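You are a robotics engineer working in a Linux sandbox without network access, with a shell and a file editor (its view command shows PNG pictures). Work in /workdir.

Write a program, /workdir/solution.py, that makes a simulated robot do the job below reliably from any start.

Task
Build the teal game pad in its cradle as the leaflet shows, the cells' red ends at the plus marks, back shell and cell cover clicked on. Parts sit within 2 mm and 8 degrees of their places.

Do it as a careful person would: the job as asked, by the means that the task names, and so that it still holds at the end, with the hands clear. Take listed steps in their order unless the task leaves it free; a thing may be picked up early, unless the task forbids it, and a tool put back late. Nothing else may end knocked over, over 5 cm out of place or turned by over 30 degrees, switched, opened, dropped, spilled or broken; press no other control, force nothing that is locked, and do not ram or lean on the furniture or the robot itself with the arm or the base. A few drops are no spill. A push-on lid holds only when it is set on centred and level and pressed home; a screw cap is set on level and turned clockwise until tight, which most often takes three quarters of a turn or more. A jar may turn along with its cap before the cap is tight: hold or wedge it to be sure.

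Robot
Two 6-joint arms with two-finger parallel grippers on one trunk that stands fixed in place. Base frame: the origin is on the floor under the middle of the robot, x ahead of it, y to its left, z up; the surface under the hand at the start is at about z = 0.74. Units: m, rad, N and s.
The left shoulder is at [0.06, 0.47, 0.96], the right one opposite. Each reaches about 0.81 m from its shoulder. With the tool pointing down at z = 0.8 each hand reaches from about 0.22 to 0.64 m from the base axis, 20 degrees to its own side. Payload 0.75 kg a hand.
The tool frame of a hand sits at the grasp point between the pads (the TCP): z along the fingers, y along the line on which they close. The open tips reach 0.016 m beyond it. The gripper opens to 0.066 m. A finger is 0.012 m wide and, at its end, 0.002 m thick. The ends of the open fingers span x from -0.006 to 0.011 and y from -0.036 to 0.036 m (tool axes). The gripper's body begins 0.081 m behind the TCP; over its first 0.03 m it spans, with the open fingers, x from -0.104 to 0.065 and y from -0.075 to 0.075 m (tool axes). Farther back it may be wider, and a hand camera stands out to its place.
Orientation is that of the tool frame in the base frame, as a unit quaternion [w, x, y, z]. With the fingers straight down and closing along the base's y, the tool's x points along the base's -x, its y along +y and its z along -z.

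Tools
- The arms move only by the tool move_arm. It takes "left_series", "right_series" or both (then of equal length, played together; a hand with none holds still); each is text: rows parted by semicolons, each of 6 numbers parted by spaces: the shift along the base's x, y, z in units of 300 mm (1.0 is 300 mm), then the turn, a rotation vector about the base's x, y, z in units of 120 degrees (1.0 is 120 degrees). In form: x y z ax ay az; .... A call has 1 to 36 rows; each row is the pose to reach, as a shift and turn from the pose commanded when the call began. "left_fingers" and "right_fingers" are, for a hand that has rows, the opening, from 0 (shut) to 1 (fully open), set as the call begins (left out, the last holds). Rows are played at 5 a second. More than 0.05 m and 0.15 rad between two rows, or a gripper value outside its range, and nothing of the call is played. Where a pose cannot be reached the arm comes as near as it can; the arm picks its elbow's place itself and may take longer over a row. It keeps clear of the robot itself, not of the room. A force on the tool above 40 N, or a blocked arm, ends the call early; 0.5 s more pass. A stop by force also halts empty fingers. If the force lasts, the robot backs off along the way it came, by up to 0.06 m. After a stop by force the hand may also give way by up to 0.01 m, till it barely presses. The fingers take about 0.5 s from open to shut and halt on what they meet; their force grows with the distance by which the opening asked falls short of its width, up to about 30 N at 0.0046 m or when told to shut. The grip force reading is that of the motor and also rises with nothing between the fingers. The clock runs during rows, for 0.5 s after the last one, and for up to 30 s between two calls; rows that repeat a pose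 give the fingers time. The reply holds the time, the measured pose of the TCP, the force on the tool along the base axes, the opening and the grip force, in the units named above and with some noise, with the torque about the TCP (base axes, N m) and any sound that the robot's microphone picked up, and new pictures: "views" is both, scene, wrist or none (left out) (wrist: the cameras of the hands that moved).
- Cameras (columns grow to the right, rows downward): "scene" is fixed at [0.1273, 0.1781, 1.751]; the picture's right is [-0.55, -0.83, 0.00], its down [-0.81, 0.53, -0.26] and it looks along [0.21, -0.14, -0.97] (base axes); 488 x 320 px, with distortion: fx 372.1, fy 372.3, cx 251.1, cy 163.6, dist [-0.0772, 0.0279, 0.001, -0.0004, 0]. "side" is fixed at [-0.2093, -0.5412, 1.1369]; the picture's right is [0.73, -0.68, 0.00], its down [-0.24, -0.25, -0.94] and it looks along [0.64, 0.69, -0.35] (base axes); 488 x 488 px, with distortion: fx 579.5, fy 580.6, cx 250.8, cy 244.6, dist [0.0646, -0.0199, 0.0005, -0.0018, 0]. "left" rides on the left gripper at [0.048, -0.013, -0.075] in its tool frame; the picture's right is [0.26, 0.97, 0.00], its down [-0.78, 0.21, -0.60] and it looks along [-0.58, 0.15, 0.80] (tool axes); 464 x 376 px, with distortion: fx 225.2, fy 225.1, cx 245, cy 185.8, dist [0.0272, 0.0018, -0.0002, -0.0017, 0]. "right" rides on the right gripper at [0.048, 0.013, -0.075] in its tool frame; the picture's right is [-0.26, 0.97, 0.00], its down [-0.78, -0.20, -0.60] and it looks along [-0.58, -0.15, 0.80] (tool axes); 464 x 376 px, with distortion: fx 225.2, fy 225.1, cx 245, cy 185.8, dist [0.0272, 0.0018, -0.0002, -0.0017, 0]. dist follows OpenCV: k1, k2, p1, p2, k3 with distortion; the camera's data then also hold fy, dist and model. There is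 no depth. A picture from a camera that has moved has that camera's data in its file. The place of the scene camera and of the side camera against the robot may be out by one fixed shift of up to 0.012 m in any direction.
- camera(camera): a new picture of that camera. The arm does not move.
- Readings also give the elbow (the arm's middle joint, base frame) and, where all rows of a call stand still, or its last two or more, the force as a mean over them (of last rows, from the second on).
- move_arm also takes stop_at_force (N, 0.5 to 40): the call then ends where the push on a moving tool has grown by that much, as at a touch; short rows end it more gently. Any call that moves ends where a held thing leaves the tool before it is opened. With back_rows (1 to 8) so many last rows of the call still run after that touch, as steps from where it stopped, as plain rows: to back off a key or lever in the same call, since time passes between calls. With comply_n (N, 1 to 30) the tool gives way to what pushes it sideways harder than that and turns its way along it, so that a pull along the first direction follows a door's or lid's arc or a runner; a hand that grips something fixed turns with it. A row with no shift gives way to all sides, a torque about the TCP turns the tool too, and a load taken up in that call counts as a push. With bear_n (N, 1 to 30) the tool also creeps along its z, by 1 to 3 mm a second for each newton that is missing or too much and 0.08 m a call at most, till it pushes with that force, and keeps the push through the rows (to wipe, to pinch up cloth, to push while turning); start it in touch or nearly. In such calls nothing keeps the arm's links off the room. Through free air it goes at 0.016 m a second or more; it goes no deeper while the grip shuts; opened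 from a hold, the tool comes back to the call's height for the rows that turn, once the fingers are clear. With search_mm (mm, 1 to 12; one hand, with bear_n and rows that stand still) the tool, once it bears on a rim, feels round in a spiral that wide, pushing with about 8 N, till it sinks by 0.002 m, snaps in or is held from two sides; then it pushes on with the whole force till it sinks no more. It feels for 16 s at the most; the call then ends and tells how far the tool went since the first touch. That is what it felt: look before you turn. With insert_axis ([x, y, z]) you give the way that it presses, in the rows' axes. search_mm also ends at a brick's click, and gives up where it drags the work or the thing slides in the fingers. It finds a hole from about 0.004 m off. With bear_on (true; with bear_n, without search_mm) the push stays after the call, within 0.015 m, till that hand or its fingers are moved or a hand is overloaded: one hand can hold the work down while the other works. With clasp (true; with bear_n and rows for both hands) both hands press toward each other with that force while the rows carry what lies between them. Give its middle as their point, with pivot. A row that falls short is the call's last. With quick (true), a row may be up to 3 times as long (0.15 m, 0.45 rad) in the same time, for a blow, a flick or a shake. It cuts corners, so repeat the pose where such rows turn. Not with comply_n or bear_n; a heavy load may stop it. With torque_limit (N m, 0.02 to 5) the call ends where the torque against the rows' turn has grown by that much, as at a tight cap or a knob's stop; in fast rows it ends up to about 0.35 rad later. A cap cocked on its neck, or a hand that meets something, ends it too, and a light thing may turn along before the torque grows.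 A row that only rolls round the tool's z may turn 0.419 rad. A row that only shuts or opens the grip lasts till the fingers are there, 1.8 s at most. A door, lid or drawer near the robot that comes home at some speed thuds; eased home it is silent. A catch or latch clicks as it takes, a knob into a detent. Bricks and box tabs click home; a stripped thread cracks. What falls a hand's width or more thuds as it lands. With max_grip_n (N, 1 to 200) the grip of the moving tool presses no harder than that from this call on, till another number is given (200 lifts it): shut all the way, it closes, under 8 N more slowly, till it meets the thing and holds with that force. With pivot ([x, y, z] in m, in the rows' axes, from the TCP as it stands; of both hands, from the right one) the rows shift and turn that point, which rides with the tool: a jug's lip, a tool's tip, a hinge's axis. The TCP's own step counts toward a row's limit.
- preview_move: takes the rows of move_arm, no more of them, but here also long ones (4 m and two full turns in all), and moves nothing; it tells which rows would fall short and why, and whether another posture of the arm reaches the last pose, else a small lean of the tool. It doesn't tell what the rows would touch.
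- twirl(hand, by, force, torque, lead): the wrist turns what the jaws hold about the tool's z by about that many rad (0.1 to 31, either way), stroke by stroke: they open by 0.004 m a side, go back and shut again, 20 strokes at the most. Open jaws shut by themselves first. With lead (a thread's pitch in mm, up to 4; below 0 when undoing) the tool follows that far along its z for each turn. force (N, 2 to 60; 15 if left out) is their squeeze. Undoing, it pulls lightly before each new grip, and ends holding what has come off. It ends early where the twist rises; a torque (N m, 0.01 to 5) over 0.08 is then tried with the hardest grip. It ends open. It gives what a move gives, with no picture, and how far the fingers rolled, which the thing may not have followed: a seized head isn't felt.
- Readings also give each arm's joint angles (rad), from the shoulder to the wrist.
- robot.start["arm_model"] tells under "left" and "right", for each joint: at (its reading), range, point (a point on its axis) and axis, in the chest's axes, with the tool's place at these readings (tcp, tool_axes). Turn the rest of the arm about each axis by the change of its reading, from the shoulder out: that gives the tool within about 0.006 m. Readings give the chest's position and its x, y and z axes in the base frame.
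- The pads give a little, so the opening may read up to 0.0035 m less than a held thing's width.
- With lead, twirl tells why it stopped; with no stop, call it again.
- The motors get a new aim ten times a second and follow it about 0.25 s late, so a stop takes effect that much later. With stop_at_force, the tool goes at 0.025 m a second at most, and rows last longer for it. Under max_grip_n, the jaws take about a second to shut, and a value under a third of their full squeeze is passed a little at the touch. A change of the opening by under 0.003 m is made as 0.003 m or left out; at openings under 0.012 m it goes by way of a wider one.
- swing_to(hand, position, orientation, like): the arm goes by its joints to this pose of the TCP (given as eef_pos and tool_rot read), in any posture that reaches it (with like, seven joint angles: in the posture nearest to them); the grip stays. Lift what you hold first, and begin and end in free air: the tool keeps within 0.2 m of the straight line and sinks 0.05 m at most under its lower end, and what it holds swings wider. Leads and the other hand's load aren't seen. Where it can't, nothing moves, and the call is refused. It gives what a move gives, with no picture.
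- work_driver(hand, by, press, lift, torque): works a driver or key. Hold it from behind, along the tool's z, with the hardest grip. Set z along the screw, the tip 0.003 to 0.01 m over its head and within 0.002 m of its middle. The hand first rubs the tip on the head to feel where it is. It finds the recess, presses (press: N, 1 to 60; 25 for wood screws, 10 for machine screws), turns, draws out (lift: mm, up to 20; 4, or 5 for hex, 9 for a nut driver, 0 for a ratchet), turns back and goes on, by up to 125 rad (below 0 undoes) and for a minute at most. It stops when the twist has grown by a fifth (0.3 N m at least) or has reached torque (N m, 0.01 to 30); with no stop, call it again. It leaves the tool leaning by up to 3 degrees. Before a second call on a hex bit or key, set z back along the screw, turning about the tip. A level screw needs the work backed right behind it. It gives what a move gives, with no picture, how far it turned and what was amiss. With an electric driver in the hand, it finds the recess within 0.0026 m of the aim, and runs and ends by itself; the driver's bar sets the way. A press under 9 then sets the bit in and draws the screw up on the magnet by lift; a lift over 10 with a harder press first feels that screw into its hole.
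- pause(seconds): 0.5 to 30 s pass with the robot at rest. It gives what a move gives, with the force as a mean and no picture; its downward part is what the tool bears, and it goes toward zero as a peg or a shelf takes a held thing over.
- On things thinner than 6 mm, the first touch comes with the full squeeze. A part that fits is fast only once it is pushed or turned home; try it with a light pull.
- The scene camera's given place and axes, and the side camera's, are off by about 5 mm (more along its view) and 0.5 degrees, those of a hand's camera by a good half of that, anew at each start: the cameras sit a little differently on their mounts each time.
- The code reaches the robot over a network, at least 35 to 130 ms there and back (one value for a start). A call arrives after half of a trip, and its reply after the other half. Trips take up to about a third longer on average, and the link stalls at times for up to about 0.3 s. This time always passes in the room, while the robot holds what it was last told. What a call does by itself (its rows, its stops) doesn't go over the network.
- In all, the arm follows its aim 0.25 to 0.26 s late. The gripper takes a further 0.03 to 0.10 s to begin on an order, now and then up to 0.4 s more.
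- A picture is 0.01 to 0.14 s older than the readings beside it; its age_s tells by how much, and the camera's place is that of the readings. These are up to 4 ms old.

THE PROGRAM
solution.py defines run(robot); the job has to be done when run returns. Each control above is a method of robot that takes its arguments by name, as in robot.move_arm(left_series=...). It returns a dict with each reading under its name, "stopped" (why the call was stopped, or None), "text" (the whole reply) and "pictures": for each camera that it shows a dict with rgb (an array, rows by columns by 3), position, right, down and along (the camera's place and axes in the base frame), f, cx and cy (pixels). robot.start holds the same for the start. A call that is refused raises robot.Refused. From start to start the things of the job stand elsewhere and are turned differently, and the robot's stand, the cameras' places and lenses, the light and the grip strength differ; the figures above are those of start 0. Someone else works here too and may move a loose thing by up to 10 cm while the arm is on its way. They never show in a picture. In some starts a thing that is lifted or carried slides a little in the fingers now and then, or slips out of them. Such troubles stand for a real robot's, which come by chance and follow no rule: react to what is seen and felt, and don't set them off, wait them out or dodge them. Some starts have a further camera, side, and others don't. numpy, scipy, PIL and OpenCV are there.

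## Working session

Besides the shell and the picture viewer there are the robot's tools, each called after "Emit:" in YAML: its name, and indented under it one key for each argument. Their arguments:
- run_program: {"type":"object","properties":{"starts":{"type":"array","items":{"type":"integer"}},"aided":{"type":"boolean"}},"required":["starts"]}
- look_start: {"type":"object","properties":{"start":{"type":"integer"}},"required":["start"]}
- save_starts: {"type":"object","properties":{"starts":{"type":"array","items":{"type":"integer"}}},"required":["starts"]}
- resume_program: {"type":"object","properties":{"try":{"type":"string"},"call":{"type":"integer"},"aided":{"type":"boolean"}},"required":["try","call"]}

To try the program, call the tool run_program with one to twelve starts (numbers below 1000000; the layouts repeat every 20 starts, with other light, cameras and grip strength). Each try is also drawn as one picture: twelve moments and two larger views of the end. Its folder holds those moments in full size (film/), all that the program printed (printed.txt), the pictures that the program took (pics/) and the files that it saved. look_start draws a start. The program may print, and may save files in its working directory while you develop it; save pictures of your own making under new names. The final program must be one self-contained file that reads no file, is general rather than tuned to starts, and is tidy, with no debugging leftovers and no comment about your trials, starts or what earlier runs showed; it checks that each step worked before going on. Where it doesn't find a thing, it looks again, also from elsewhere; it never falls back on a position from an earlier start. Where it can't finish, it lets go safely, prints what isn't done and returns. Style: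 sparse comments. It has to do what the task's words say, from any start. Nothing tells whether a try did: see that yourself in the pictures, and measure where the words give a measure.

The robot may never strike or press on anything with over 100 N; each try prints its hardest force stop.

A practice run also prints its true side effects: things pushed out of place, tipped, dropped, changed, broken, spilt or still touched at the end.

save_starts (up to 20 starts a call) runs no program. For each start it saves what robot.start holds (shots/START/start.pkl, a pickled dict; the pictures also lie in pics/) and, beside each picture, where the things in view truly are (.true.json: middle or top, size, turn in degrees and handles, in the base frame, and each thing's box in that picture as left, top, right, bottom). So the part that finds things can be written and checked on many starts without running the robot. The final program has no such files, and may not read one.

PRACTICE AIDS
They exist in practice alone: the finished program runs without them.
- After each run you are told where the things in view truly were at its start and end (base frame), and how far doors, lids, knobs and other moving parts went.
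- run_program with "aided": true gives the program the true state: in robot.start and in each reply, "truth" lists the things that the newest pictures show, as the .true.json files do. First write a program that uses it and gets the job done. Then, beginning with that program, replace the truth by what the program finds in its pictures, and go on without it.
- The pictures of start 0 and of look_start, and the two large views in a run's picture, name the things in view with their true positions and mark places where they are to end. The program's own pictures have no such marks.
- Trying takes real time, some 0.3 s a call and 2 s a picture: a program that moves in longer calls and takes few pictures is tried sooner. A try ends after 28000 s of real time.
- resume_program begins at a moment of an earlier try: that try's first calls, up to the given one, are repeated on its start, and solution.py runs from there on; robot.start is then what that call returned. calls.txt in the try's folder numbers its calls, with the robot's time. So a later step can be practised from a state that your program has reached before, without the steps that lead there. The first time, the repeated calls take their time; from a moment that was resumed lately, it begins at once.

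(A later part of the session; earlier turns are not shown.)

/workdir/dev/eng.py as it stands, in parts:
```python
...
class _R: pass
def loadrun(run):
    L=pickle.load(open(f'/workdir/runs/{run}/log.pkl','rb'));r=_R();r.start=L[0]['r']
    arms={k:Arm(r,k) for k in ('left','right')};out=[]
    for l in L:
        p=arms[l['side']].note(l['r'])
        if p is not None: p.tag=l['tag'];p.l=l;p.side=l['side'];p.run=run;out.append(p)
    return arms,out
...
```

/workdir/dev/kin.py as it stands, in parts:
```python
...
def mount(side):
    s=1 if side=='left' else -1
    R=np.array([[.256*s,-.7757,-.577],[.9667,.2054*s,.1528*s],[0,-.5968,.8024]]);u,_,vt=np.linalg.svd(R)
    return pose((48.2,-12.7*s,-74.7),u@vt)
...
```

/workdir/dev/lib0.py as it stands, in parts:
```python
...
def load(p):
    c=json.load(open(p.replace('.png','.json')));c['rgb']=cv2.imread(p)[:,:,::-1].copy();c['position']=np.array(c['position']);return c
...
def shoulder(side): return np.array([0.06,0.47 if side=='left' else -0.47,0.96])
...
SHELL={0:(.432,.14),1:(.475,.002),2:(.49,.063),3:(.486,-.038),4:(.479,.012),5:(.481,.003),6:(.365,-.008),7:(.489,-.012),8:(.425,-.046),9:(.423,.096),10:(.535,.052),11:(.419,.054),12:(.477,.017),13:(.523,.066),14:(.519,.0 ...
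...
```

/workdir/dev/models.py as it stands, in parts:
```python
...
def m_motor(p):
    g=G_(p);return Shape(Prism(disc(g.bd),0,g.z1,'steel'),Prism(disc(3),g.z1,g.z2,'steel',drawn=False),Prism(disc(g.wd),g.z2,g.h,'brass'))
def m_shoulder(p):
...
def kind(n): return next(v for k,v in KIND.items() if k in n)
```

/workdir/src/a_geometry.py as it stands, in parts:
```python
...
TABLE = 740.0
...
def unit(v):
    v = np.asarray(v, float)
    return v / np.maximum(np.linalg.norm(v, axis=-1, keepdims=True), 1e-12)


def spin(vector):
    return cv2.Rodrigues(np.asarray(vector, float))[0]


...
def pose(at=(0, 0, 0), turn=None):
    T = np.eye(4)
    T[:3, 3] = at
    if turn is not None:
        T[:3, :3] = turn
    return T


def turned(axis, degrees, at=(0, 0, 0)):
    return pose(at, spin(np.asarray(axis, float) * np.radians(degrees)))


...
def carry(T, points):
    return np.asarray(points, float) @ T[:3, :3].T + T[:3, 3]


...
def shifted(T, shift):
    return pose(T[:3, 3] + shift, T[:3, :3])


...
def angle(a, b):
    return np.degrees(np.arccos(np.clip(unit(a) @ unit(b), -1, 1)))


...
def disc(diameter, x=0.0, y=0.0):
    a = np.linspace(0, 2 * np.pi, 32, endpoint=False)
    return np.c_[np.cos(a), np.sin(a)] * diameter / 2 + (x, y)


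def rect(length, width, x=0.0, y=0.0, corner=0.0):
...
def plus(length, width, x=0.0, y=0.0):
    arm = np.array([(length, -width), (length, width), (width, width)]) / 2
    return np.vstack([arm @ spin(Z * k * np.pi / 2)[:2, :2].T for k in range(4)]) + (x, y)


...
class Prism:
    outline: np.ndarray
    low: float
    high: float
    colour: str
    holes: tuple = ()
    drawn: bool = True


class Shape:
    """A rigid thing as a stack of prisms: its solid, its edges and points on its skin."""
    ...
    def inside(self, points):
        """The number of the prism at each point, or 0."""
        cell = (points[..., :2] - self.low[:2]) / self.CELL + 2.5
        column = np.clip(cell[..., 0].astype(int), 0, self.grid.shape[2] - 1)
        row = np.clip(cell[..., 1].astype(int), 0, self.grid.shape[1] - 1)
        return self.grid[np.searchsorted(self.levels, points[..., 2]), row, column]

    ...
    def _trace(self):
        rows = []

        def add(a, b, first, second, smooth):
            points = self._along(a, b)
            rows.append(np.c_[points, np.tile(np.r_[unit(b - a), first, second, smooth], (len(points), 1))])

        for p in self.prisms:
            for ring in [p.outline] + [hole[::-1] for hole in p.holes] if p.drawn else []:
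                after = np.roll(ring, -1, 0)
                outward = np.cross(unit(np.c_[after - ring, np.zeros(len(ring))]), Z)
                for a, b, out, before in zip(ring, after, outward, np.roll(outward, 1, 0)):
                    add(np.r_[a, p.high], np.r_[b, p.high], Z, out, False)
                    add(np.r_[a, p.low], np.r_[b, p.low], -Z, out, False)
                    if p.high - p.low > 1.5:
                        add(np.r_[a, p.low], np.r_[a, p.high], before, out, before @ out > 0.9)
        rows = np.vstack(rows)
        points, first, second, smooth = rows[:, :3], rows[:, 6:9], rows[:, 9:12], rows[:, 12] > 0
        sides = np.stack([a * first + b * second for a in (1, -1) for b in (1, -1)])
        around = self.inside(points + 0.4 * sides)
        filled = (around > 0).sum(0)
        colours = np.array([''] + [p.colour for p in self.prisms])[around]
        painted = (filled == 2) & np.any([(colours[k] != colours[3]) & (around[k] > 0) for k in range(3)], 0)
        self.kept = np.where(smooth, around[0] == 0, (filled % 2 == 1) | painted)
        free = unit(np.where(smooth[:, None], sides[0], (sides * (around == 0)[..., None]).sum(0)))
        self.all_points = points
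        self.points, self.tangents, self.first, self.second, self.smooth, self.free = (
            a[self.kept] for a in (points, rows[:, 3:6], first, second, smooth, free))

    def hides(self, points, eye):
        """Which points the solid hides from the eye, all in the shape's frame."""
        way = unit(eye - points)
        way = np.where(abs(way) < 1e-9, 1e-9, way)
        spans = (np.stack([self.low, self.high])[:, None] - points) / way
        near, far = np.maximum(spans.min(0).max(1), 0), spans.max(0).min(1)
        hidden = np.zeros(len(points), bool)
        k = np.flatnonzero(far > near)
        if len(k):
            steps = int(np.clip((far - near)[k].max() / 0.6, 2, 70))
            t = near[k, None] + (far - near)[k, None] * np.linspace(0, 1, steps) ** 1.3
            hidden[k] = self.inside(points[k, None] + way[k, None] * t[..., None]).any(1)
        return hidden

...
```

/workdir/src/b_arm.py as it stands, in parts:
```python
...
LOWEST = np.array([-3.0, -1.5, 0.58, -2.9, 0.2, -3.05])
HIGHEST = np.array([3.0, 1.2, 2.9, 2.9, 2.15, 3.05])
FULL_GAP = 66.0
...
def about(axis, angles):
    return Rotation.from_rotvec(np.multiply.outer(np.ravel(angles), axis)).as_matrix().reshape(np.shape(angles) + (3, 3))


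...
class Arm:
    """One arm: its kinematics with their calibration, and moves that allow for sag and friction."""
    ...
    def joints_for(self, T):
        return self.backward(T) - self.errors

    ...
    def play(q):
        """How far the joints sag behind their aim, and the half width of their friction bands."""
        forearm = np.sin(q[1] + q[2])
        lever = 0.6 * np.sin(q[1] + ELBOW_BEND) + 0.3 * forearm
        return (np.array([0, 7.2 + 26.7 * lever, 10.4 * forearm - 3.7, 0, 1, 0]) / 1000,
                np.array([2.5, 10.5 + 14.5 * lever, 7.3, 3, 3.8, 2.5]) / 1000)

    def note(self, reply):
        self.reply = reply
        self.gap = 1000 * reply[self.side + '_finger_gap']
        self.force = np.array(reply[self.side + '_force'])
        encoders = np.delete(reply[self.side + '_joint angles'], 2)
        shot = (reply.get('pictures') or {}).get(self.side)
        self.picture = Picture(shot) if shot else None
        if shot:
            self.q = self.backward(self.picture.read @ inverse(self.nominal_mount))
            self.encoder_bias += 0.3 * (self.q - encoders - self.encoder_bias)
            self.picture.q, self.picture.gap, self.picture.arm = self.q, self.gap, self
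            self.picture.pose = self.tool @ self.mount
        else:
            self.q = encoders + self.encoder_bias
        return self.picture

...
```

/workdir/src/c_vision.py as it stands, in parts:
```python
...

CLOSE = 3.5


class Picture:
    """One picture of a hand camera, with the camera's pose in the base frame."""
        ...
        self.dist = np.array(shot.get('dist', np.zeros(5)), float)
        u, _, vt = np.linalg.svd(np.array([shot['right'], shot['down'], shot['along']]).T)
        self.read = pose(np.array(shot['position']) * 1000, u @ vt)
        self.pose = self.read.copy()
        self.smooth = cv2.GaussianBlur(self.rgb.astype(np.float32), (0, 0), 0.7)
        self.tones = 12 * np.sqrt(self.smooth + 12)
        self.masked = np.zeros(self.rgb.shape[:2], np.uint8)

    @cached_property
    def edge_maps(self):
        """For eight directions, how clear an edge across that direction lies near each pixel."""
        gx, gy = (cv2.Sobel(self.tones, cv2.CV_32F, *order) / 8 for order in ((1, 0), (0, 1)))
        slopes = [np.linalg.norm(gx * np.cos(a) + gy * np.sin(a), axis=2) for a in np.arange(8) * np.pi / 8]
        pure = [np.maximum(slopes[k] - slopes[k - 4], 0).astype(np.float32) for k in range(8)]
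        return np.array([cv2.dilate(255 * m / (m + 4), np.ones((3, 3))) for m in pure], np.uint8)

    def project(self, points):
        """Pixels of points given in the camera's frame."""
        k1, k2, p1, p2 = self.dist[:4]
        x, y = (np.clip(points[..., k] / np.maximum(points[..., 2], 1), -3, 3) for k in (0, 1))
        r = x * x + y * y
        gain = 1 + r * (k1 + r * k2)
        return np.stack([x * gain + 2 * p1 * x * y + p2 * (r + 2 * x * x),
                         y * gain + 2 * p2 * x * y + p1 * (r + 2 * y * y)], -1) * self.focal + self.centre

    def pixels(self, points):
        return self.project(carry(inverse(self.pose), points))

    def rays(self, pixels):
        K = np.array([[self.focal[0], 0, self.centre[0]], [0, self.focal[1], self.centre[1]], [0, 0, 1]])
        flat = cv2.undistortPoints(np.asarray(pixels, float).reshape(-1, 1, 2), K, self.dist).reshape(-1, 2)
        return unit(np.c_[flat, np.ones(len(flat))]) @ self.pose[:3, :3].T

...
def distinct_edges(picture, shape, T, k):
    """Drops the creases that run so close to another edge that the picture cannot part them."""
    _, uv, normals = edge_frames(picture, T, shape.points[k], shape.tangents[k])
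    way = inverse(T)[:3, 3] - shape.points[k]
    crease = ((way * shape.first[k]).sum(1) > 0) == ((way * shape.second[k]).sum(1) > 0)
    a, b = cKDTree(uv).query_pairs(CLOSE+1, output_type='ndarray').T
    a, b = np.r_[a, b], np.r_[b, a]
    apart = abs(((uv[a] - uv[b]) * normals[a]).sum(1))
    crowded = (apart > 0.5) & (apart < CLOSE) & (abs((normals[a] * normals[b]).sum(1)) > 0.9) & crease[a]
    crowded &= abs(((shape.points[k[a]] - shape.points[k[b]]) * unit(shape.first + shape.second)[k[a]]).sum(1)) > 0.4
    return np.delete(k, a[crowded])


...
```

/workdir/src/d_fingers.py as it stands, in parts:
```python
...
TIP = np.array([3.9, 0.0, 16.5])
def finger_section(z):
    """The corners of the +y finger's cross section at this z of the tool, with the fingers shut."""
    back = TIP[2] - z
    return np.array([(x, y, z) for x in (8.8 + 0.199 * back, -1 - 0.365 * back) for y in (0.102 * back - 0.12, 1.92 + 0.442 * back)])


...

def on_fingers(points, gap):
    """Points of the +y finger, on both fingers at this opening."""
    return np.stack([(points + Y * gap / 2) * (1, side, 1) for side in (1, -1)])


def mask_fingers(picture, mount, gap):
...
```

View /workdir/tmp/a.png

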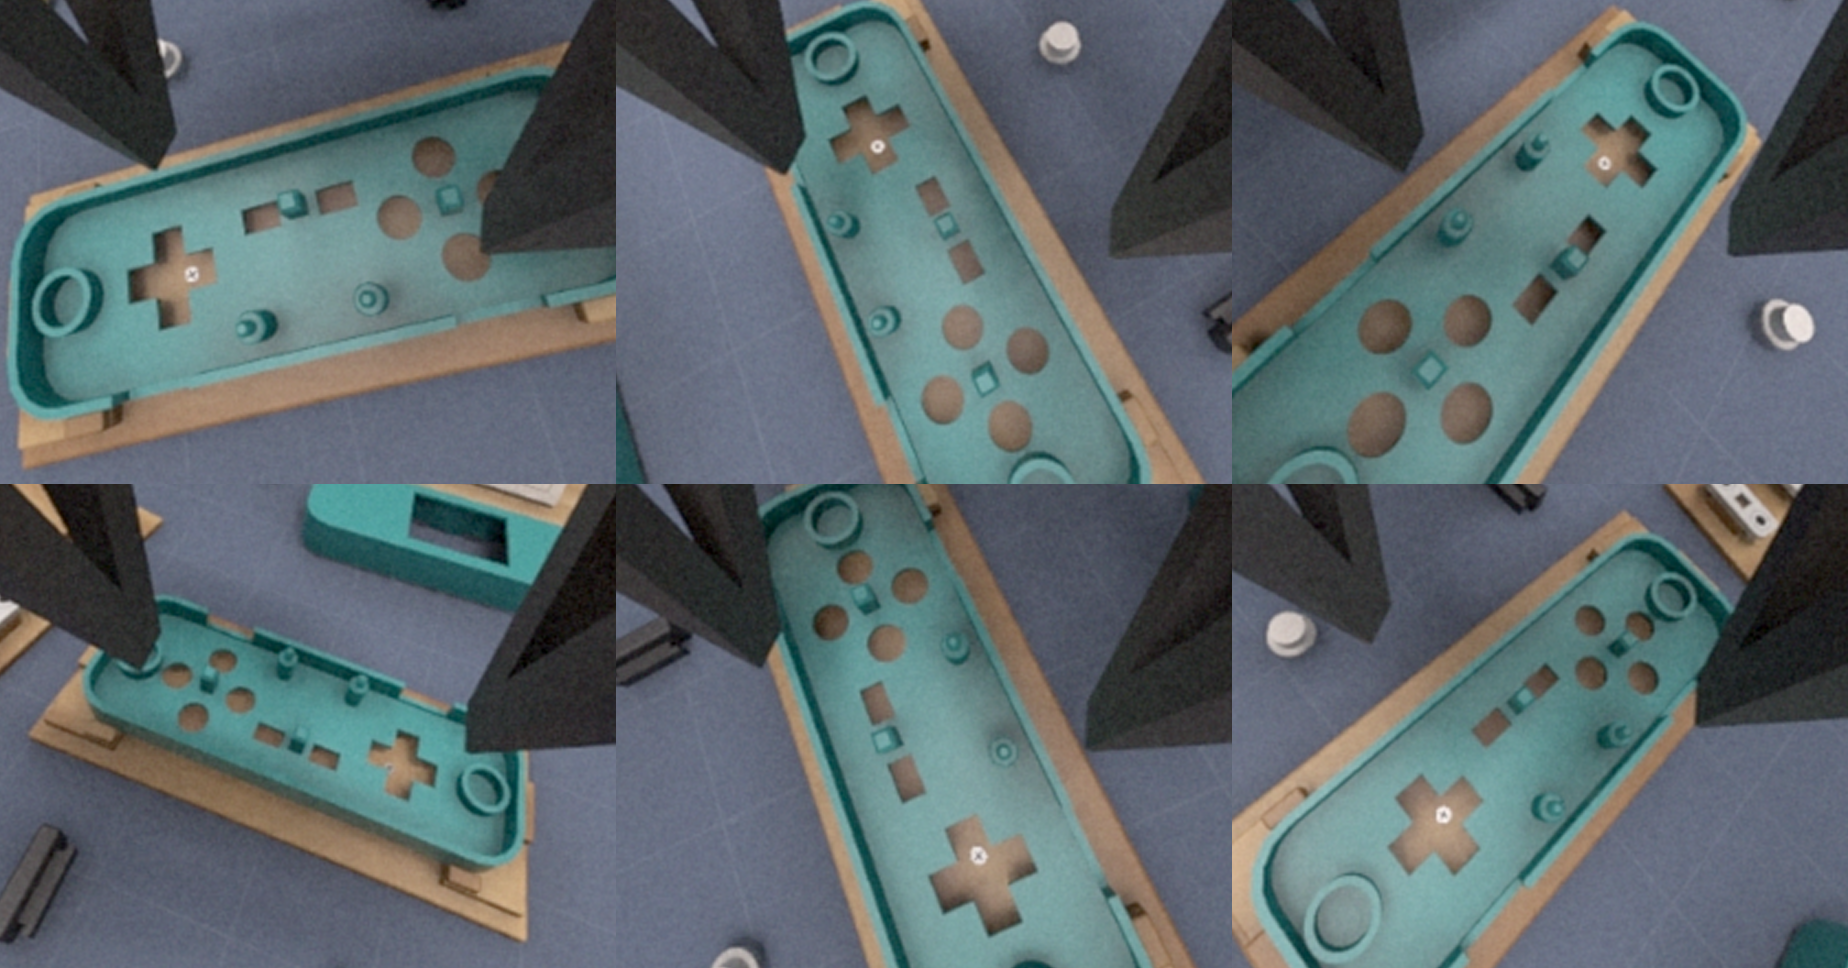

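```bash
cd /workdir
python - <<'E'
s=open('src/a_geometry.py').read()
s=s.replace("    drawn: bool = True\n","    drawn: str = 'all'\n")
s=s.replace("""            for ring in [p.outline] + [hole[::-1] for hole in p.holes] if p.drawn else []:""","""            for ring in [p.outline] + [hole[::-1] for hole in p.holes] if p.drawn != 'none' else []:""")
s=s.replace("""                    add(np.r_[a, p.low], np.r_[b, p.low], -Z, out, False)
                    if p.high - p.low > 1.5:
""","""                    if p.drawn == 'all':
                        add(np.r_[a, p.low], np.r_[b, p.low], -Z, out, False)
                    if p.drawn == 'all' and p.high - p.low > 1.7:
""")
s=s.replace('''    def hides(self, points, eye):''','''    @cached_property
    def skin(self):
        """Points about a millimetre apart on the surface, their normals and the numbers of their prisms."""
        counts = np.ceil((self.high - self.low) / 0.9).astype(int)
        lines = [np.linspace(a + 0.15, b - 0.15, n + 1) for a, b, n in zip(self.low, self.high, counts)]
        lattice = np.stack(np.meshgrid(*lines, indexing='ij'), -1)
        number = self.inside(lattice)
        empty = np.pad(number == 0, 1, constant_values=True)
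        sides = [(sign * np.eye(3)[k], np.roll(empty, -sign, k)[1:-1, 1:-1, 1:-1]) for k in range(3) for sign in (1, -1)]
        outer = (number > 0) & np.any([free for _, free in sides], 0)
        return lattice[outer], unit(sum(np.outer(free[outer], way) for way, free in sides)), number[outer]

    @cached_property
    def corners(self):
        return np.array([(*xy, z) for p in self.prisms for xy in p.outline for z in (p.low, p.high)])

    def hides(self, points, eye):''')
open('src/a_geometry.py','w').write(s)
s=open('src/c_vision.py').read()
s=s.replace("CLOSE = 3.5\n\n\n","").replace("CLOSE+1","4.5").replace("(apart < CLOSE)","(apart < 3.5)")
open('src/c_vision.py','w').write(s)
s=open('src/b_arm.py').read()
s=s.replace("""            self.picture.pose = self.tool @ self.mount
""","""            self.picture.pose = self.tool @ self.mount
            mask_fingers(self.picture, self.mount, self.gap)
""")
open('src/b_arm.py','w').write(s)
s=open('dev/models.py').read().replace("drawn=False","drawn='none'");open('dev/models.py','w').write(s)
E
cat > src/e_parts.py <<'E'


# ---------------------------------------------------------------- parts

ROUND = 24
KEY_HOLES = {'pink': (-57.5, 0), 'orange': (-43, 14.5), 'purple': (-28.5, 0), 'white': (-43, -14.5)}
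OUTLINE, HOLLOW = rect(176, 60, corner=16.5), rect(170.8, 54.8, corner=13.9)


@dataclass
class Grip:
    """Two faces to pinch: the point between them, the line across, and how far the tips should pass the point."""
    centre: tuple
    across: np.ndarray
    width: float
    reach: float
    cost: float = 0.0


@dataclass(eq=False)
class Kind:
    """A kind of part; it looks the same after a 1/turns turn about its z."""
    name: str
    shape: Shape
    turns: int = 1
    grips: tuple = ()
    squeeze: float = 20.0

    @cached_property
    def symmetries(self):
        return np.array([turned(Z, 360 * k / self.turns) for k in range(self.turns)])

    @cached_property
    def grasps(self):
        """Tool poses in the part's frame, with their widths and costs."""
        found = []
        for grip, sign in itertools.product(self.grips, (1, -1)):
            across = sign * grip.across
            fingers = on_fingers(FINGER_SKIN, grip.width + 2.4).reshape(-1, 3)
            for R, back in itertools.product(about(across, np.radians(np.arange(0, 360, 6))), (0, 0.3, 0.6, 0.9)):
                R = np.c_[np.cross(across, R @ -Z), across, R @ -Z]
                G = pose(grip.centre - R @ (TIP - Z * grip.reach * (1 - back)), R)
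                if not self.shape.inside(carry(G, fingers + Z * 0.8)).any():
                    found.append((G, grip.width, grip.cost + 1.5 * back + 2 * back ** 2))
        return [np.array(column) for column in zip(*found)]


def front_shell():
    holes = [disc(12.4, *at) for at in KEY_HOLES.values()] + [plus(28.6, 10.3, 43)]
    holes += [rect(11.7, 7.7, x, -10) for x in (-12, 12)]
    wall = np.vstack([[(-57.1, 30)], np.roll(OUTLINE, -7, 0), [(57.1, 30), (57.1, 27.4)],
                      np.roll(HOLLOW, -7, 0)[::-1], [(-57.1, 27.4)]])
    prisms = [Prism(OUTLINE, -2.4, 0, 'teal', holes), Prism(OUTLINE, 0, 1.8, 'teal', [HOLLOW]),
              Prism(wall, 1.8, 10.5, 'teal'), Prism(rect(69.8, 2.6, 0, 28.7), 1.8, 10.5, 'teal'),
              Prism(rect(6, 6, -43), 0, 11.3, 'teal'), Prism(rect(6, 6, 0, -10), 0, 11.3, 'teal')]
    for side in (-1, 1):
        prisms += [Prism(disc(19, 74.5 * side), 0, 6.6, 'teal', [disc(14.4, 74.5 * side)]),
                   Prism(disc(7.6, 16 * side, 19.5), 0, 12.9, 'teal'), Prism(disc(3.6, 16 * side, 19.5), 12.9, 18.9, 'teal')]
    return Kind('front shell', Shape(*prisms, spacing=1.5))


def round_key(colour):
    shape = Shape(Prism(disc(11.1), 0, 6, colour), Prism(disc(15.1), 6, 7.1, colour), Prism(disc(10.9), 7.1, 14.5, colour))
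    return Kind(colour + ' key', shape, ROUND, (Grip((0, 0, 12), Y, 10.9, 3), Grip((0, 0, 2.4), Y, 11.1, 2.4, 1)))


def contact_pad(name, outline, dots, turns, grips):
    prisms = [Prism(disc(4.9, *at), 2.9, 3.9, 'black') for at in dots]
    return Kind(name, Shape(Prism(outline, 0, 3.9, 'pad', [rect(6.6, 6.6)]), *prisms), turns, grips, 10)


def circuit_board():
    prisms = [Prism(rect(126, 48, corner=3.5), 0, 1.6, 'green', [disc(4.8, x, 19.5) for x in (-16, 16)]),
              Prism(rect(56.2, 37.6, 0, -3.25), 1.6, 3.7, 'holder'),
              Prism(rect(14.4, 14.4, -46.1), 1.6, 2.6, 'black'), Prism(rect(15.6, 17.8, 52.1), 1.6, 4.2, 'steel')]
    for side in (-1, 1):
        prisms += [Prism(rect(2.4, 37.6, 26.9 * side, -3.25), 1.6, 12.85, 'holder'),
                   Prism(plus(9.5, 2.6, 35.1, 8.8 * side - 3.25), 0.6, 1.6, 'holder')]
        prisms += [Prism(rect(5.9, 2.4, 18 * side, 17.6 * k - 3.25), 3.7, 10.5, 'holder') for k in (-1, 0, 1)]
    grips = [Grip((0, y, 9), X, 56.2, 4, cost) for y, cost in ((-3.25, 0), (-11, 0.7), (4.5, 0.7))]
    grips += [Grip((x, -3.25, 8.5), Y, 37.6, 4, 3) for x in (-22.5, 22.5)]
    return Kind('board', Shape(*prisms, spacing=1.5), 1, grips)


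FRONT = front_shell()
CRADLE = Kind('cradle', Shape(Prism(rect(200, 84), -14.5, -10, 'wood'), *[
    Prism(rect(24, 70, x), -10, 2, 'wood') for x in (-80, 80)], spacing=4))
KEYS = {colour: round_key(colour) for colour in KEY_HOLES}
MENU = Kind('menu key', Shape(Prism(rect(10.8, 6.7), 0, 5.2, 'grey'), Prism(rect(14.1, 10.05), 5.2, 6.4, 'grey'),
                              Prism(rect(11.3, 7.35), 6.4, 13.5, 'grey')), 2,
            (Grip((0, 0, 11.2), Y, 7.35, 3), Grip((0, 0, 11.2), X, 11.3, 3), Grip((0, 0, 2), Y, 6.7, 2, 1), Grip((0, 0, 2), X, 10.8, 2, 1)))
CROSS = Kind('cross key', Shape(Prism(plus(27.2, 9), 0, 7.4, 'black', drawn='none'), Prism(disc(34.1), 7.4, 8.6, 'black'),
                                Prism(disc(25.6), 8.6, 16, 'black'), Prism(rect(5.95, 5.95), 16, 18.8, 'black')), 4,
             [Grip((0, 0, 13.6), spin(Z * a) @ Y, 25.6, 3) for a in np.arange(6) * np.pi / 12] + [Grip((0, 0, 3), Y, 27.2, 3, 1)])
MOTOR = Kind('motor', Shape(Prism(disc(13.6), 0, 17, 'steel'), Prism(disc(3), 17, 18.3, 'steel', drawn='none'),
                            Prism(disc(12.5), 18.3, 23.9, 'brass')), ROUND, (Grip((0, 0, 15), Y, 13.6, 4), Grip((0, 0, 8), Y, 13.6, 4, 1)))
SHOULDER = Kind('shoulder key', Shape(Prism(rect(31.7, 6.9, 0, 3.1), 0, 14.2, 'black'), Prism(rect(21.4, 3.7, 0, -2.2), 1.8, 8.2, 'black'),
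                                      Prism(rect(26.6, 1.7, 0, -4.9), 0, 8.2, 'black')), 1,
                (Grip((0, 4, 11), X, 31.7, 4), Grip((0, 3.1, 12), Y, 6.9, 2.6, 1.5)))
SQUARE = contact_pad('square pad', rect(42, 42, corner=10.4), [(14.5, 0), (0, 14.5), (-14.5, 0), (0, -14.5)], 4,
                     (Grip((0, 0, 2.2), Y, 42, 2.4),))
NARROW = contact_pad('narrow pad', rect(38, 15.1, corner=4.4), [(12, 0), (-12, 0)], 2,
                     (Grip((0, 0, 2.2), Y, 15.1, 3), Grip((0, 0, 2.2), X, 38, 3, 1)))
BOARD = circuit_board()
CELL = Kind('cell', Shape(Prism(disc(14.15), -24.3, 15, 'yellow'), Prism(disc(14.15), 15, 24.3, 'red'),
                          Prism(disc(5), 24.3, 25.3, 'steel', drawn='none')), ROUND,
            [Grip((0, 0, z), Y, 14.15, 3, abs(z) / 8) for z in (0, -5, 5)])
BACK = Kind('back shell', Shape(Prism(OUTLINE, 0, 21.6, 'teal', [HOLLOW]),
                                Prism(OUTLINE, 21.6, 24, 'teal', [rect(57.6, 43.6)], 'top'), spacing=1.5), 2,
            [Grip((x, 0, 19), Y, 60, 6, abs(x) / 20) for x in (0, -20, 20)] + [Grip((58.4, y, 22), X, 59.2, 5, 3) for y in (0, -8, 8)])
COVER = Kind('cover', Shape(Prism(rect(56.6, 42.6), 0, 2.2, 'black', drawn='none'),
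                            Prism(rect(63, 49, corner=4.6), 2.2, 9.3, 'black'), spacing=1.5), 2,
             [Grip((x, 0, 7), Y, 49, 3, abs(x) / 8) for x in (0, -10, 10)])


@dataclass(eq=False)
class Step:
    """A part's seat in the front shell's frame, and how far it slides in."""
    kind: Kind
    seat: np.ndarray
    stroke: float


STEPS = [*(Step(KEYS[colour], pose((*at, -6)), 6) for colour, at in KEY_HOLES.items()),
         *(Step(MENU, pose((x, -10, -5.2)), 5.2) for x in (-12, 12)), Step(CROSS, pose((43, 0, -7.4)), 7.4),
         *(Step(MOTOR, pose((x, 0, 0)), 6.6) for x in (-74.5, 74.5)),
         *(Step(SHOULDER, pose((x, 30.9, 0)), 10.5) for x in (-46, 46)),
         Step(SQUARE, pose((-43, 0, 8.5)), 4.5), Step(SQUARE, pose((43, 0, 8.5)), 3), Step(NARROW, pose((0, -10, 8.5)), 4.5),
         Step(BOARD, pose((0, 0, 12.9)), 6),
         *(Step(CELL, turned(Y, 90, (-0.5, y, 23.7)), 8) for y in (5.55, -12.05)),
         Step(BACK, pose((0, 0, 10.5)), 3), Step(COVER, pose((0, 0, 32.3)), 2.2)]


@dataclass(eq=False)
class Thing:
    kind: Kind
    pose: np.ndarray
    step: Step = None

    @property
    def middle(self):
        return carry(self.pose, self.kind.shape.middle)
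E
python - <<'E'
s=open('/workdir/src/d_fingers.py').read()
s=s.replace('''def on_fingers(points, gap):''','''def finger_skin():
    rows = []
    for z in (16.5, 15, 13, 11, 8, 5, 1, -4, -10, -18, -28, -40):
        near_in, near_out, far_in, far_out = finger_section(z)
        rows += [np.linspace(near_in, far_in, 5), np.linspace(near_out, far_out, 5)]
    return np.vstack(rows)


def box_skin(low, high):
    return np.array(list(itertools.product(*(np.linspace(a, b, int((b - a) / 25) + 2) for a, b in zip(low, high)))))


FINGER_SKIN = finger_skin()
BODY = np.vstack([box_skin((-35, -75, -111), (35, 75, -81)), box_skin((-104, -30, -130), (-60, 30, -85)),
                  box_skin((35, -35, -111), (68, 35, -78)), box_skin((-35, -40, -200), (35, 40, -200))[::2]])


def on_fingers(points, gap):''')
open('/workdir/src/d_fingers.py','w').write(s)
E
cat > src/g_planning.py <<'E'


# ---------------------------------------------------------------- planning

SAFE_HEIGHT = 803.0


class Relief:
    """The heights of the known things round a spot, a cell to the millimetre."""
    HALF = 230
    MARGINS = ((0, 0.2, 12), (1, 0.5, 2.5), (2, 0.8, 1.2), (3, 1.1, 0.6), (5, 1.4, 0.3))

    def __init__(self, things, spot):
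        self.origin = spot[:2] - self.HALF
        self.heights = np.full((2 * self.HALF,) * 2, TABLE, np.float32)
        for thing in things:
            points = carry(thing.pose, thing.kind.shape.skin[0])
            np.maximum.at(self.heights, self.cells(points), points[:, 2].astype(np.float32))
        self.widened = {}

    def cells(self, points):
        at = np.clip(points[..., :2] - self.origin, 0, 2 * self.HALF - 1).astype(int)
        return at[..., 0], at[..., 1]

    def above(self, points, radius):
        """How far the points lie above the highest thing within the radius."""
        if radius not in self.widened:
            form = cv2.MORPH_ELLIPSE if radius < 8 else cv2.MORPH_RECT
            self.widened[radius] = cv2.dilate(self.heights, cv2.getStructuringElement(form, (2 * radius + 1,) * 2))
        return points[..., 2] - self.widened[radius][self.cells(points)]

    def crowding(self, tools, widths, stroke):
        """A cost for each tool pose that grows as the hand comes near things."""
        cost = np.zeros(len(tools))
        for width in np.unique(widths):
            same = widths == width
            hand = np.vstack([on_fingers(FINGER_SKIN, min(gap, FULL_GAP)).reshape(-1, 3) for gap in (width, width + stroke)])
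            points = carry_all(tools[same], hand)
            for radius, margin, price in self.MARGINS:
                cost[same] += price * np.clip(margin - self.above(points, radius).min(1), 0, 3 if radius == 0 else 1)
        room = self.above(carry_all(tools, BODY), 16).min(1)
        return cost + np.where(room < 6, np.inf, 6 * np.exp(-np.maximum(room, 0) / 10))


def carry_all(poses, points):
    return points @ np.swapaxes(poses[:, :3, :3], 1, 2) + poses[:, None, :3, 3]


def lifted(T, height):
    T = T.copy()
    T[..., 2, 3] += height
    return T


def strain(arm, tools):
    """A cost for each tool pose that grows toward the limits of the arm."""
    q = arm.joints_for(tools)
    spare = np.minimum(q - LOWEST, HIGHEST - q)
    cost = (np.array([2, 2, 4, 2, 3, 4]) * np.exp(-np.maximum(spare, 0) / (0.1, 0.04, 0.12, 0.2, 0.12, 0.12))).sum(-1)
    hand = carry_all(tools, np.vstack([BODY[::3], TIP]))
    near_trunk = np.linalg.norm(hand[..., :2] - arm.shoulder[:2], axis=-1).min(1) < 165
    return np.where((spare < (0.05, 0.01, 0.02, 0.1, 0.05, 0.1)).any(-1) | near_trunk, np.inf, cost)


def grasp_costs(arm, kind, T, relief, stroke):
    """For each grasp of the part at T its least cost among the part's symmetries, and the tool's pose for that."""
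    grasps, widths, _ = kind.grasps
    tools = T @ kind.symmetries[:, None] @ grasps
    cost = np.full(tools.shape[:2], np.inf)
    lean = np.degrees(np.arccos(np.clip(-tools[..., 2, 2], -1, 1)))
    k = np.nonzero(lean < 56)
    if len(k[0]):
        sight = np.degrees(np.arccos(-tools[k][:, 2, :3] @ unit(TIP - arm.mount[:3, 3])))
        tilt = np.degrees(np.arcsin(np.clip(tools[k][:, 2, 1], -1, 1)))
        cost[k] = (lean[k] / 28) ** 2 + (np.maximum(sight - 22, 0) / 22) ** 2 + (tilt / 15) ** 2
        cost[k] += np.maximum(strain(arm, tools[k]), strain(arm, lifted(tools[k], 65)))
    k = np.nonzero(cost < 25)
    if len(k[0]):
        cost[k] += relief.crowding(tools[k], widths[k[1]], stroke)
    cost[cost >= 25] = np.inf
    best = cost.argmin(0), np.arange(len(grasps))
    return cost[best], tools[best]


@dataclass
class Transfer:
    """One grasp that takes a thing from where it lies to a goal."""
    cost: float
    arm: Arm
    thing: Thing
    width: float
    pick: np.ndarray
    put: np.ndarray
    goal: np.ndarray
    grasp: np.ndarray


PICK_STROKE, RELEASE_STROKE = 11.0, 3.5


def best_transfer(arms, things, thing, goal):
    others = [other for other in things if other is not thing]
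    here, there = Relief(others, thing.middle), Relief(others, goal[:3, 3])
    grasps, widths, costs = thing.kind.grasps
    options = []
    for arm in arms:
        first, picks = grasp_costs(arm, thing.kind, thing.pose, here, PICK_STROKE)
        second, puts = grasp_costs(arm, thing.kind, goal, there, RELEASE_STROKE)
        total = costs + first + 1.5 * second
        k = total.argmin()
        options.append(Transfer(total[k], arm, thing, widths[k], picks[k], puts[k], goal, grasps[k]))
    return min(options, key=lambda option: option.cost)
E
cat > dev/t20.py <<'E'
exec(open('eng.py').read())
from lib0 import SHELL
def truth_things(truth):
    out=[]
    for t in truth:
        n=t['name'];c=np.array(t['centre'])*1000
        k=next((KEYS[c_] for c_ in KEYS if c_ in n and 'round' in n),None) or next((v for w,v in dict(menu=MENU,cross=CROSS,motor=MOTOR,shoulder=SHOULDER,square=SQUARE,narrow=NARROW,cell=CELL,board=BOARD).items() if w in n),None)
        if k is None: continue
        T=turned(Z,t['yaw'],c)@turned(Y,90) if k is CELL else turned(Z,t['yaw'],c)@pose(-k.shape.middle)
        out.append(Thing(k,T))
    return out
def truth_of(s):
    return json.load(open(f'/workdir/shots/{s%20}/pics/000_scene.true.json'))['things']
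if __name__=='__main__':
    arms,_=loadrun('009_start20');arms=list(arms.values())
    t0=time.time()
    for st in STEPS: print(st.kind.name,len(st.kind.grasps[0]),end='; ')
    print(time.time()-t0)
    for s in map(int,sys.argv[1:]):
        S=turned(Z,-90,np.r_[np.array(SHELL[s])*1000,754.3]);th=truth_things(truth_of(s))+[Thing(FRONT,S),Thing(CRADLE,S),Thing(BACK,shifted(S,(130,0,-12.8))),Thing(COVER,turned(Z,30,(300,250,740))),Thing(CELL,turned(Y,90,(300,-30,747)))]
        row=[]
        for st in STEPS:
            c=[t for t in th if t.kind is st.kind and t.step is None]
            if not c: row.append(st.kind.name[:4]+':none');continue
            b=min((best_transfer(arms,th,t,S@st.seat) for t in c),key=lambda o:o.cost)
            row.append(f"{st.kind.name[:4]}:{b.arm.side[0]}{b.cost:.0f}/{angle(b.put[:3,2],-Z)*np.sign(b.put[2,0]+1e-9):.0f}");b.thing.pose=S@st.seat;b.thing.step=st
        print(s,' '.join(row),round(time.time()-t0))
E
cd dev; python t20.py $(seq 0 19)
```

```text
pink key 401; orange key 401; purple key 401; white key 401; menu key 700; menu key 700; cross key 872; motor 960; motor 960; shoulder key 536; shoulder key 536; square pad 480; square pad 480; narrow pad 960; board 1105; cell 1440; cell 1440; back shell 2360; cover 1440; 1.4168426990509033
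0 pink:l7/30 oran:l3/18 purp:l1/6 whit:l3/18 menu:l1/6 menu:r13/42 cros:r6/30 moto:l0/6 moto:l1/12 shou:l2/0 shou:linf/0 squa:l2/0 squa:l2/0 narr:l1/6 boar:l0/0 cell:l0/6 cell:l12/15 back:l1/12 cove:l0/6 10
1 pink:l3/-6 oran:r15/30 purp:r4/24 whit:r11/24 menu:l3/18 menu:linf/0 cros:r4/24 moto:l2/18 moto:r0/6 shou:linf/0 shou:linf/0 squa:l4/6 squa:l12/30 narr:l2/18 boar:l4/24 cell:l2/24 cell:r13/30 back:l21/30 cove:l3/24 17
2 pink:l2/0 oran:linf/0 purp:r10/36 whit:linf/0 menu:l10/-6 menu:r8/36 cros:r3/24 moto:l1/12 moto:r2/18 shou:l3/12 shou:r39/42 squa:l2/0 squa:l6/18 narr:l1/12 boar:l1/12 cell:l1/12 cell:l11/15 back:l9/24 cove:l1/12 24
3 pink:r6/30 oran:r11/24 purp:r3/18 whit:r4/24 menu:r3/12 menu:r1/12 cros:r1/12 moto:r4/30 moto:r0/6 shou:r11/30 shou:r4/12 squa:l8/18 squa:linf/0 narr:l5/30 boar:l8/24 cell:r2/18 cell:r12/15 back:r11/30 cove:l7/36 31
4 pink:l3/-6 oran:r25/-36 purp:r4/24 whit:r15/30 menu:l2/12 menu:r3/18 cros:r1/12 moto:l0/6 moto:r1/12 shou:linf/0 shou:r6/24 squa:l3/6 squa:l10/24 narr:l2/18 boar:linf/0 cell:l2/24 cell:l12/15 back:l20/30 cove:l3/18 39
5 pink:l6/18 oran:l8/24 purp:r4/24 whit:r12/24 menu:r6/24 menu:r3/18 cros:r1/12 moto:l2/18 moto:r1/6 shou:linf/0 shou:r5/24 squa:l4/6 squa:l12/30 narr:l2/18 boar:l3/24 cell:l3/24 cell:l12/30 back:r29/-36 cove:l3/24 46
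6 pink:l2/0 oran:r3/12 purp:l1/0 whit:r1/12 menu:r1/0 menu:r9/36 cros:r0/6 moto:r1/18 moto:r0/6 shou:r4/12 shou:linf/0 squa:l2/0 squa:l4/12 narr:l1/6 boar:l0/6 cell:r0/6 cell:l11/15 back:r2/24 cove:l0/6 55
7 pink:l4/12 oran:r14/30 purp:r4/24 whit:r10/30 menu:r6/24 menu:r2/12 cros:r1/12 moto:l1/12 moto:r0/6 shou:linf/0 shou:r11/24 squa:l6/12 squa:l17/36 narr:l4/24 boar:l7/24 cell:r3/24 cell:l12/30 back:r24/-36 cove:l5/30 63
8 pink:r2/12 oran:r3/12 purp:r1/6 whit:r1/12 menu:r1/0 menu:r1/6 cros:r4/24 moto:r1/18 moto:r0/6 shou:r5/12 shou:r2/0 squa:l4/6 squa:l12/30 narr:l2/18 boar:r2/6 cell:r0/6 cell:r11/15 back:r5/30 cove:l3/24 71
9 pink:l5/24 oran:l1/6 purp:l1/12 whit:l1/0 menu:r10/36 menu:r6/24 cros:r3/18 moto:l0/6 moto:l8/-12 shou:l2/0 shou:r8/24 squa:l2/0 squa:l2/0 narr:l1/6 boar:l0/6 cell:l0/6 cell:l11/15 back:l2/18 cove:l0/6 79
10 pink:linf/0 oran:linf/0 purp:r16/42 whit:linf/0 menu:linf/0 menu:linf/0 cros:r5/30 moto:l1/12 moto:r4/30 shou:l7/24 shou:linf/0 squa:l6/12 squa:l15/30 narr:l3/24 boar:l3/30 cell:l4/19 cell:l13/30 back:linf/0 cove:l4/24 84
11 pink:r10/36 oran:l1/0 purp:r4/24 whit:r13/24 menu:r6/24 menu:r3/18 cros:r1/12 moto:l0/6 moto:r0/6 shou:r16/36 shou:r5/18 squa:l2/0 squa:l3/6 narr:l1/6 boar:l0/6 cell:l0/6 cell:l11/15 back:l4/24 cove:l0/6 93
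12 pink:r14/36 oran:r27/-36 purp:r5/24 whit:l4/24 menu:r7/24 menu:r3/18 cros:r2/18 moto:l0/6 moto:r1/12 shou:linf/0 shou:r6/24 squa:l3/6 squa:l9/24 narr:l2/18 boar:l6/12 cell:l2/18 cell:l11/15 back:l13/30 cove:l2/18 100
13 pink:linf/0 oran:l10/30 purp:r31/-48 whit:l9/30 menu:linf/0 menu:linf/0 cros:r5/30 moto:l0/6 moto:r4/24 shou:linf/0 shou:linf/0 squa:l3/6 squa:l9/24 narr:l2/18 boar:l2/18 cell:l2/24 cell:l12/15 back:l20/30 cove:l3/18 107
14 pink:linf/0 oran:linf/0 purp:l8/24 whit:linf/0 menu:l2/12 menu:r25/-42 cros:r5/30 moto:l0/6 moto:r6/36 shou:linf/0 shou:linf/0 squa:l3/6 squa:l9/24 narr:l2/18 boar:l12/30 cell:l2/24 cell:l11/15 back:l20/30 cove:l3/18 112
15 pink:l2/6 oran:l11/30 purp:l1/6 whit:l1/0 menu:l3/0 menu:r4/24 cros:r3/18 moto:l0/6 moto:r1/12 shou:l3/12 shou:r7/24 squa:l2/0 squa:l2/0 narr:l1/6 boar:l0/0 cell:l0/6 cell:l11/15 back:l2/24 cove:l0/6 121
16 pink:l11/30 oran:linf/0 purp:l1/0 whit:linf/0 menu:r20/42 menu:r10/36 cros:r4/24 moto:linf/0 moto:r3/24 shou:linf/0 shou:r15/36 squa:l2/0 squa:l6/18 narr:l1/6 boar:l7/-6 cell:l1/12 cell:l11/15 back:l9/24 cove:l1/12 128
17 pink:linf/0 oran:linf/0 purp:r15/42 whit:linf/0 menu:r15/42 menu:r17/-30 cros:l3/24 moto:l0/6 moto:r2/24 shou:l2/0 shou:l3/12 squa:l2/0 squa:l2/0 narr:l1/6 boar:l0/6 cell:l0/6 cell:l11/15 back:l3/24 cove:l0/6 137
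18 pink:r16/30 oran:l19/-36 purp:l4/12 whit:r15/30 menu:r7/24 menu:r3/18 cros:r1/12 moto:l1/18 moto:r1/12 shou:linf/0 shou:r6/24 squa:l4/6 squa:l12/30 narr:l2/18 boar:l3/24 cell:l3/24 cell:l12/30 back:l38/-42 cove:l3/24 144
19 pink:r4/24 oran:r6/18 purp:r2/12 whit:r3/18 menu:r2/12 menu:r1/6 cros:r0/6 moto:r2/24 moto:r0/6 shou:r8/24 shou:r3/12 squa:l8/24 squa:linf/0 narr:l5/30 boar:r6/0 cell:r1/12 cell:r11/15 back:r9/24 cove:l7/36 152
```

```bash
cd /workdir; df -h . | tail -1; cat runs/009_start26/calls.txt | head -8 | cut -c1-200; ls runs/009_start26/pics | head -20; python - <<'E'
import pickle
L=pickle.load(open('/workdir/runs/009_start26/log.pkl','rb'));r=L[3]['r']
print({k:(v if k not in('pictures','truth') else '...') for k,v in r.items()});print({k:v for k,v in r['pictures']['left'].items() if k!='rgb'})
E
cat > dev/t21.py <<'E'
exec(open('eng.py').read())
E_=[]
for s in (20,21,22,23,24,25,26,28,29,31):
    arms,V=loadrun(f'009_start{s}')
    e=np.array([(p.q-p.l['want'])*1000 for p in V if p.tag in('survey','shell','back')]);E_.append(e);print(s,e.mean(0).round(1),e.std(0).round(1))
E
cd dev; python t21.py
```

```text
/dev/vda        252G  2.2G   79G   3% /
1 2.2 s swing_to
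2 3.7 s swing_to
3 5.0 s move_arm
4 7.2 s move_arm
5 9.1 s move_arm
6 11.3 s move_arm
7 13.0 s move_arm
8 15.0 s move_arm
000_left.json
000_left.png
000_right.json
000_right.png
000_scene.json
000_scene.png
000_side.json
000_side.png
003_left.json
003_left.png
004_left.json
004_left.png
006_left.json
006_left.png
007_left.json
007_left.png
008_left.json
008_left.png
010_left.json
010_left.png
{'stopped': None, 'clock': 11.3, 'left_eef_pos': [0.42, 0.3293, 0.9246], 'left_tool_rot': [-0.085, -0.001, 0.996, 0.002], 'left_force': [6.5, -3.2, 0.2], 'left_ft_torque': [0.03, 0.16, 0.02], 'left_finger_gap': 0.066, 'left_grasp_force': 0.1, 'left_joint angles': [0.346, 0.278, 0.0, 1.672, 0.056, 1.353, 0.33], 'left_elbow': [0.1909, 0.4232, 1.232], 'right_eef_pos': [0.2696, -0.3315, 0.9538], 'right_tool_rot': [-0.011, -0.001, 1.0, -0.008], 'right_force': [4.0, 1.2, 0.2], 'right_ft_torque': [-0.03, 0.07, -0.02], 'right_finger_gap': 0.066, 'right_grasp_force': 0.0, 'right_joint angles': [0.586, -0.267, 0.0, 2.218, -0.002, 1.216, 0.583], 'right_elbow': [0.0419, -0.482, 1.2649], "left joints allow a turn about the tool's z of": [3.316, -2.618], 'chest position': [0.0001, -0.0, 0.9599], 'chest axes': [[1.0, 0.0, 0.0], [0.0, 1.0, 0.0], [0.0, 0.0, 1.0]], 'truth': '...', 'pictures': '...'}
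{'position': array([0.3858, 0.3165, 1.0063]), 'right': array([-0.2545,  0.9659,  0.0474]), 'down': array([0.8649, 0.2054, 0.458 ]), 'along': array([ 0.4326,  0.1575, -0.8877]), 'f': 225.2, 'cx': 245.0, 'cy': 185.8, 'fy': 225.1, 'dist': array([ 0.0272,  0.0018, -0.0002, -0.0017,  0.    ]), 'model': 'radial', 'age_s': 0.037}
20 [-2.6  0.1  0.7 -1.1 -1.1 -3.6] [ 2.6  6.2 11.5  2.1  6.8  4.6]
21 [ 1.4  1.7 -2.9  0.8  1.3  1.4] [ 1.6  5.8 11.9  3.1  6.3  4.2]
22 [-0.1 -0.2  2.2 -0.4 -2.4  1.2] [ 1.5  5.5 11.7  2.4  6.2  4.6]
23 [-1.7  1.2 -2.3 -0.2  0.7 -1.1] [ 2.4  5.9 10.7  2.8  6.   3.3]
24 [ 2.2 -1.1  1.9 -1.3 -2.9  1.8] [1.5 3.5 5.  2.4 4.3 2.6]
25 [ 2.2 -0.1 -0.4  0.2 -0.7  1.7] [2.1 4.2 6.3 3.3 4.3 4.4]
26 [-1.6  1.1 -1.2  0.1  0.2 -1.7] [1.2 3.2 6.  3.3 4.5 3.3]
28 [-1.5  3.1 -6.7 -0.6  2.9 -1.3] [ 1.9  7.3 14.1  3.9  8.   5.1]
29 [ 1.9 -1.1  0.5 -0.5 -0.8  2.3] [ 2.2  6.  10.   3.3  5.6  4.2]
31 [-2.2  0.7 -0.8 -0.  -0.2 -1.9] [1.8 3.4 6.7 2.6 5.  3.3]
```

```bash
cd /workdir/dev; cat > t21.py <<'E'
exec(open('eng.py').read())
for s in (20,21,22,23,24,25,26,28,29,31):
    L=pickle.load(open(f'/workdir/runs/009_start{s}/log.pkl','rb'));r=_R();r.start=L[0]['r']
    for side in('left','right'):
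        a=Arm(r,side);prev=None;D=[]
        for l in L:
            if l['side']!=side: continue
            p=a.note(l['r'])
            if prev is not None and p is not None and l['tag']!='finger': D.append((a.q,l['aim'],l['want']-prev))
            prev=a.q.copy()
        q,aim,d=map(np.array,zip(*D));sag,band=map(np.array,zip(*[Arm.play(x) for x in q]));row=[]
        for j in range(6):
            k=abs(d[:,j])>.05;y=(aim+sag-q)[k,j]*1000;A=np.c_[np.ones(k.sum()),np.sign(d[k,j])*band[k,j]*1000];c=np.linalg.lstsq(A,y,rcond=None)[0]
            row.append(f'{c[0]:5.1f} x{c[1]:4.1f} ~{np.std(y-A@c):3.1f}')
        print(s,side[0],' | '.join(row))
E
python t21.py
```

```text
20 l   1.8 x 1.0 ~2.0 |  -4.5 x 1.0 ~2.8 |   8.0 x 1.0 ~5.5 |   2.6 x 1.2 ~1.2 |  -3.5 x 1.1 ~4.4 |   2.0 x 1.6 ~4.0
20 r   2.6 x 0.7 ~2.2 |   5.3 x 0.8 ~4.6 | -14.2 x-0.1 ~7.4 |  -0.4 x 0.9 ~2.1 |   5.6 x 0.9 ~6.4 |   3.9 x 2.0 ~4.2
21 l  -1.5 x 1.0 ~1.5 |  -6.2 x 0.9 ~5.2 |  12.4 x 0.8 ~8.4 |   0.2 x 1.7 ~3.3 |  -5.8 x 0.7 ~3.5 |  -2.5 x 1.7 ~4.9
21 r  -0.7 x 0.8 ~1.2 |   2.4 x 1.0 ~2.0 |  -6.6 x 0.9 ~3.9 |  -0.9 x 1.2 ~2.5 |   3.4 x 1.2 ~4.2 |   0.1 x 1.6 ~3.1
22 l  -0.1 x 1.0 ~1.3 |  -4.9 x 1.0 ~2.3 |   8.5 x 1.0 ~4.5 |   0.9 x 1.7 ~1.2 |  -3.1 x 1.0 ~3.0 |  -1.7 x 0.9 ~3.8
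22 r  -0.2 x 1.0 ~1.0 |   5.6 x 0.9 ~2.4 | -12.4 x 1.2 ~6.5 |   0.5 x 1.0 ~2.7 |   6.4 x 1.1 ~3.5 |  -1.0 x 2.4 ~4.7
23 l   2.4 x 0.9 ~1.3 |   4.3 x 1.0 ~2.5 |  -6.8 x 0.9 ~4.1 |   0.2 x 1.2 ~2.0 |   4.4 x 0.6 ~1.9 |   1.1 x 1.8 ~2.6
23 r   1.2 x 1.4 ~2.8 |  -6.5 x 1.0 ~4.4 |  10.5 x 0.6 ~8.0 |   0.6 x 1.5 ~3.1 |  -5.2 x 0.3 ~4.4 |   0.3 x 1.4 ~3.3
24 l  -2.5 x 1.3 ~1.7 |  -0.2 x 1.1 ~3.3 |  -0.1 x 1.6 ~4.6 |   2.2 x 1.2 ~1.9 |   1.9 x 1.2 ~3.8 |  -3.6 x 1.2 ~1.9
24 r  -1.9 x 1.2 ~1.1 |   0.6 x 1.0 ~2.0 |  -3.2 x 0.8 ~4.1 |   0.9 x 0.4 ~2.1 |   2.8 x 0.7 ~4.6 |  -0.1 x 1.3 ~2.5
25 l  -2.3 x 0.9 ~1.6 |   0.4 x 1.0 ~2.9 |  -1.5 x 1.1 ~3.6 |   1.8 x 1.1 ~2.7 |   0.5 x 1.3 ~4.2 |  -3.7 x 1.3 ~3.4
25 r  -1.6 x 1.0 ~2.1 |   0.6 x 0.9 ~5.1 |   0.2 x 0.9 ~7.5 |  -1.9 x 1.4 ~2.5 |   0.5 x 1.6 ~4.5 |   0.3 x 1.6 ~3.4
26 l   1.2 x 1.3 ~1.4 |  -1.9 x 1.0 ~2.3 |   2.8 x 0.7 ~3.8 |   1.0 x 1.4 ~2.9 |  -1.5 x 0.7 ~4.5 |  -0.2 x 1.8 ~2.9
26 r   1.7 x 1.0 ~1.0 |   0.4 x 1.0 ~2.6 |  -2.3 x 1.0 ~5.5 |  -1.4 x 1.0 ~2.7 |   1.4 x 1.1 ~4.0 |   4.1 x 1.6 ~1.8
28 l   1.9 x 1.2 ~2.1 |  -4.6 x 0.9 ~5.8 |  11.5 x 0.2 ~7.9 |   0.8 x 1.8 ~2.8 |  -6.9 x 0.6 ~5.5 |   1.9 x 0.6 ~5.5
28 r   0.7 x 0.9 ~1.6 |   3.4 x 1.0 ~3.9 |  -6.9 x 0.7 ~7.4 |   0.1 x 1.2 ~2.2 |   4.4 x 0.7 ~6.7 |   0.4 x 2.0 ~3.5
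29 l  -2.3 x 1.4 ~2.0 |  -0.7 x 1.1 ~5.1 |   3.8 x 1.2 ~9.4 |   1.3 x 1.3 ~2.9 |  -0.2 x 1.4 ~4.5 |  -2.4 x 1.0 ~3.4
29 r  -1.4 x 1.2 ~2.3 |   3.9 x 1.1 ~5.5 |  -6.8 x 1.0 ~9.3 |   0.8 x 1.1 ~3.5 |   2.2 x 0.5 ~4.3 |  -2.3 x 1.5 ~5.4
31 l   2.2 x 1.6 ~1.1 |  -1.2 x 1.1 ~3.2 |   3.7 x 1.3 ~6.1 |  -0.7 x 1.1 ~2.1 |  -1.3 x 0.7 ~5.0 |   2.4 x 1.3 ~2.8
31 r   1.7 x 1.3 ~1.7 |   1.8 x 0.9 ~2.4 |  -4.6 x 0.5 ~4.4 |   0.9 x 1.2 ~2.7 |   2.2 x 0.4 ~4.1 |   0.5 x 1.7 ~3.3
```

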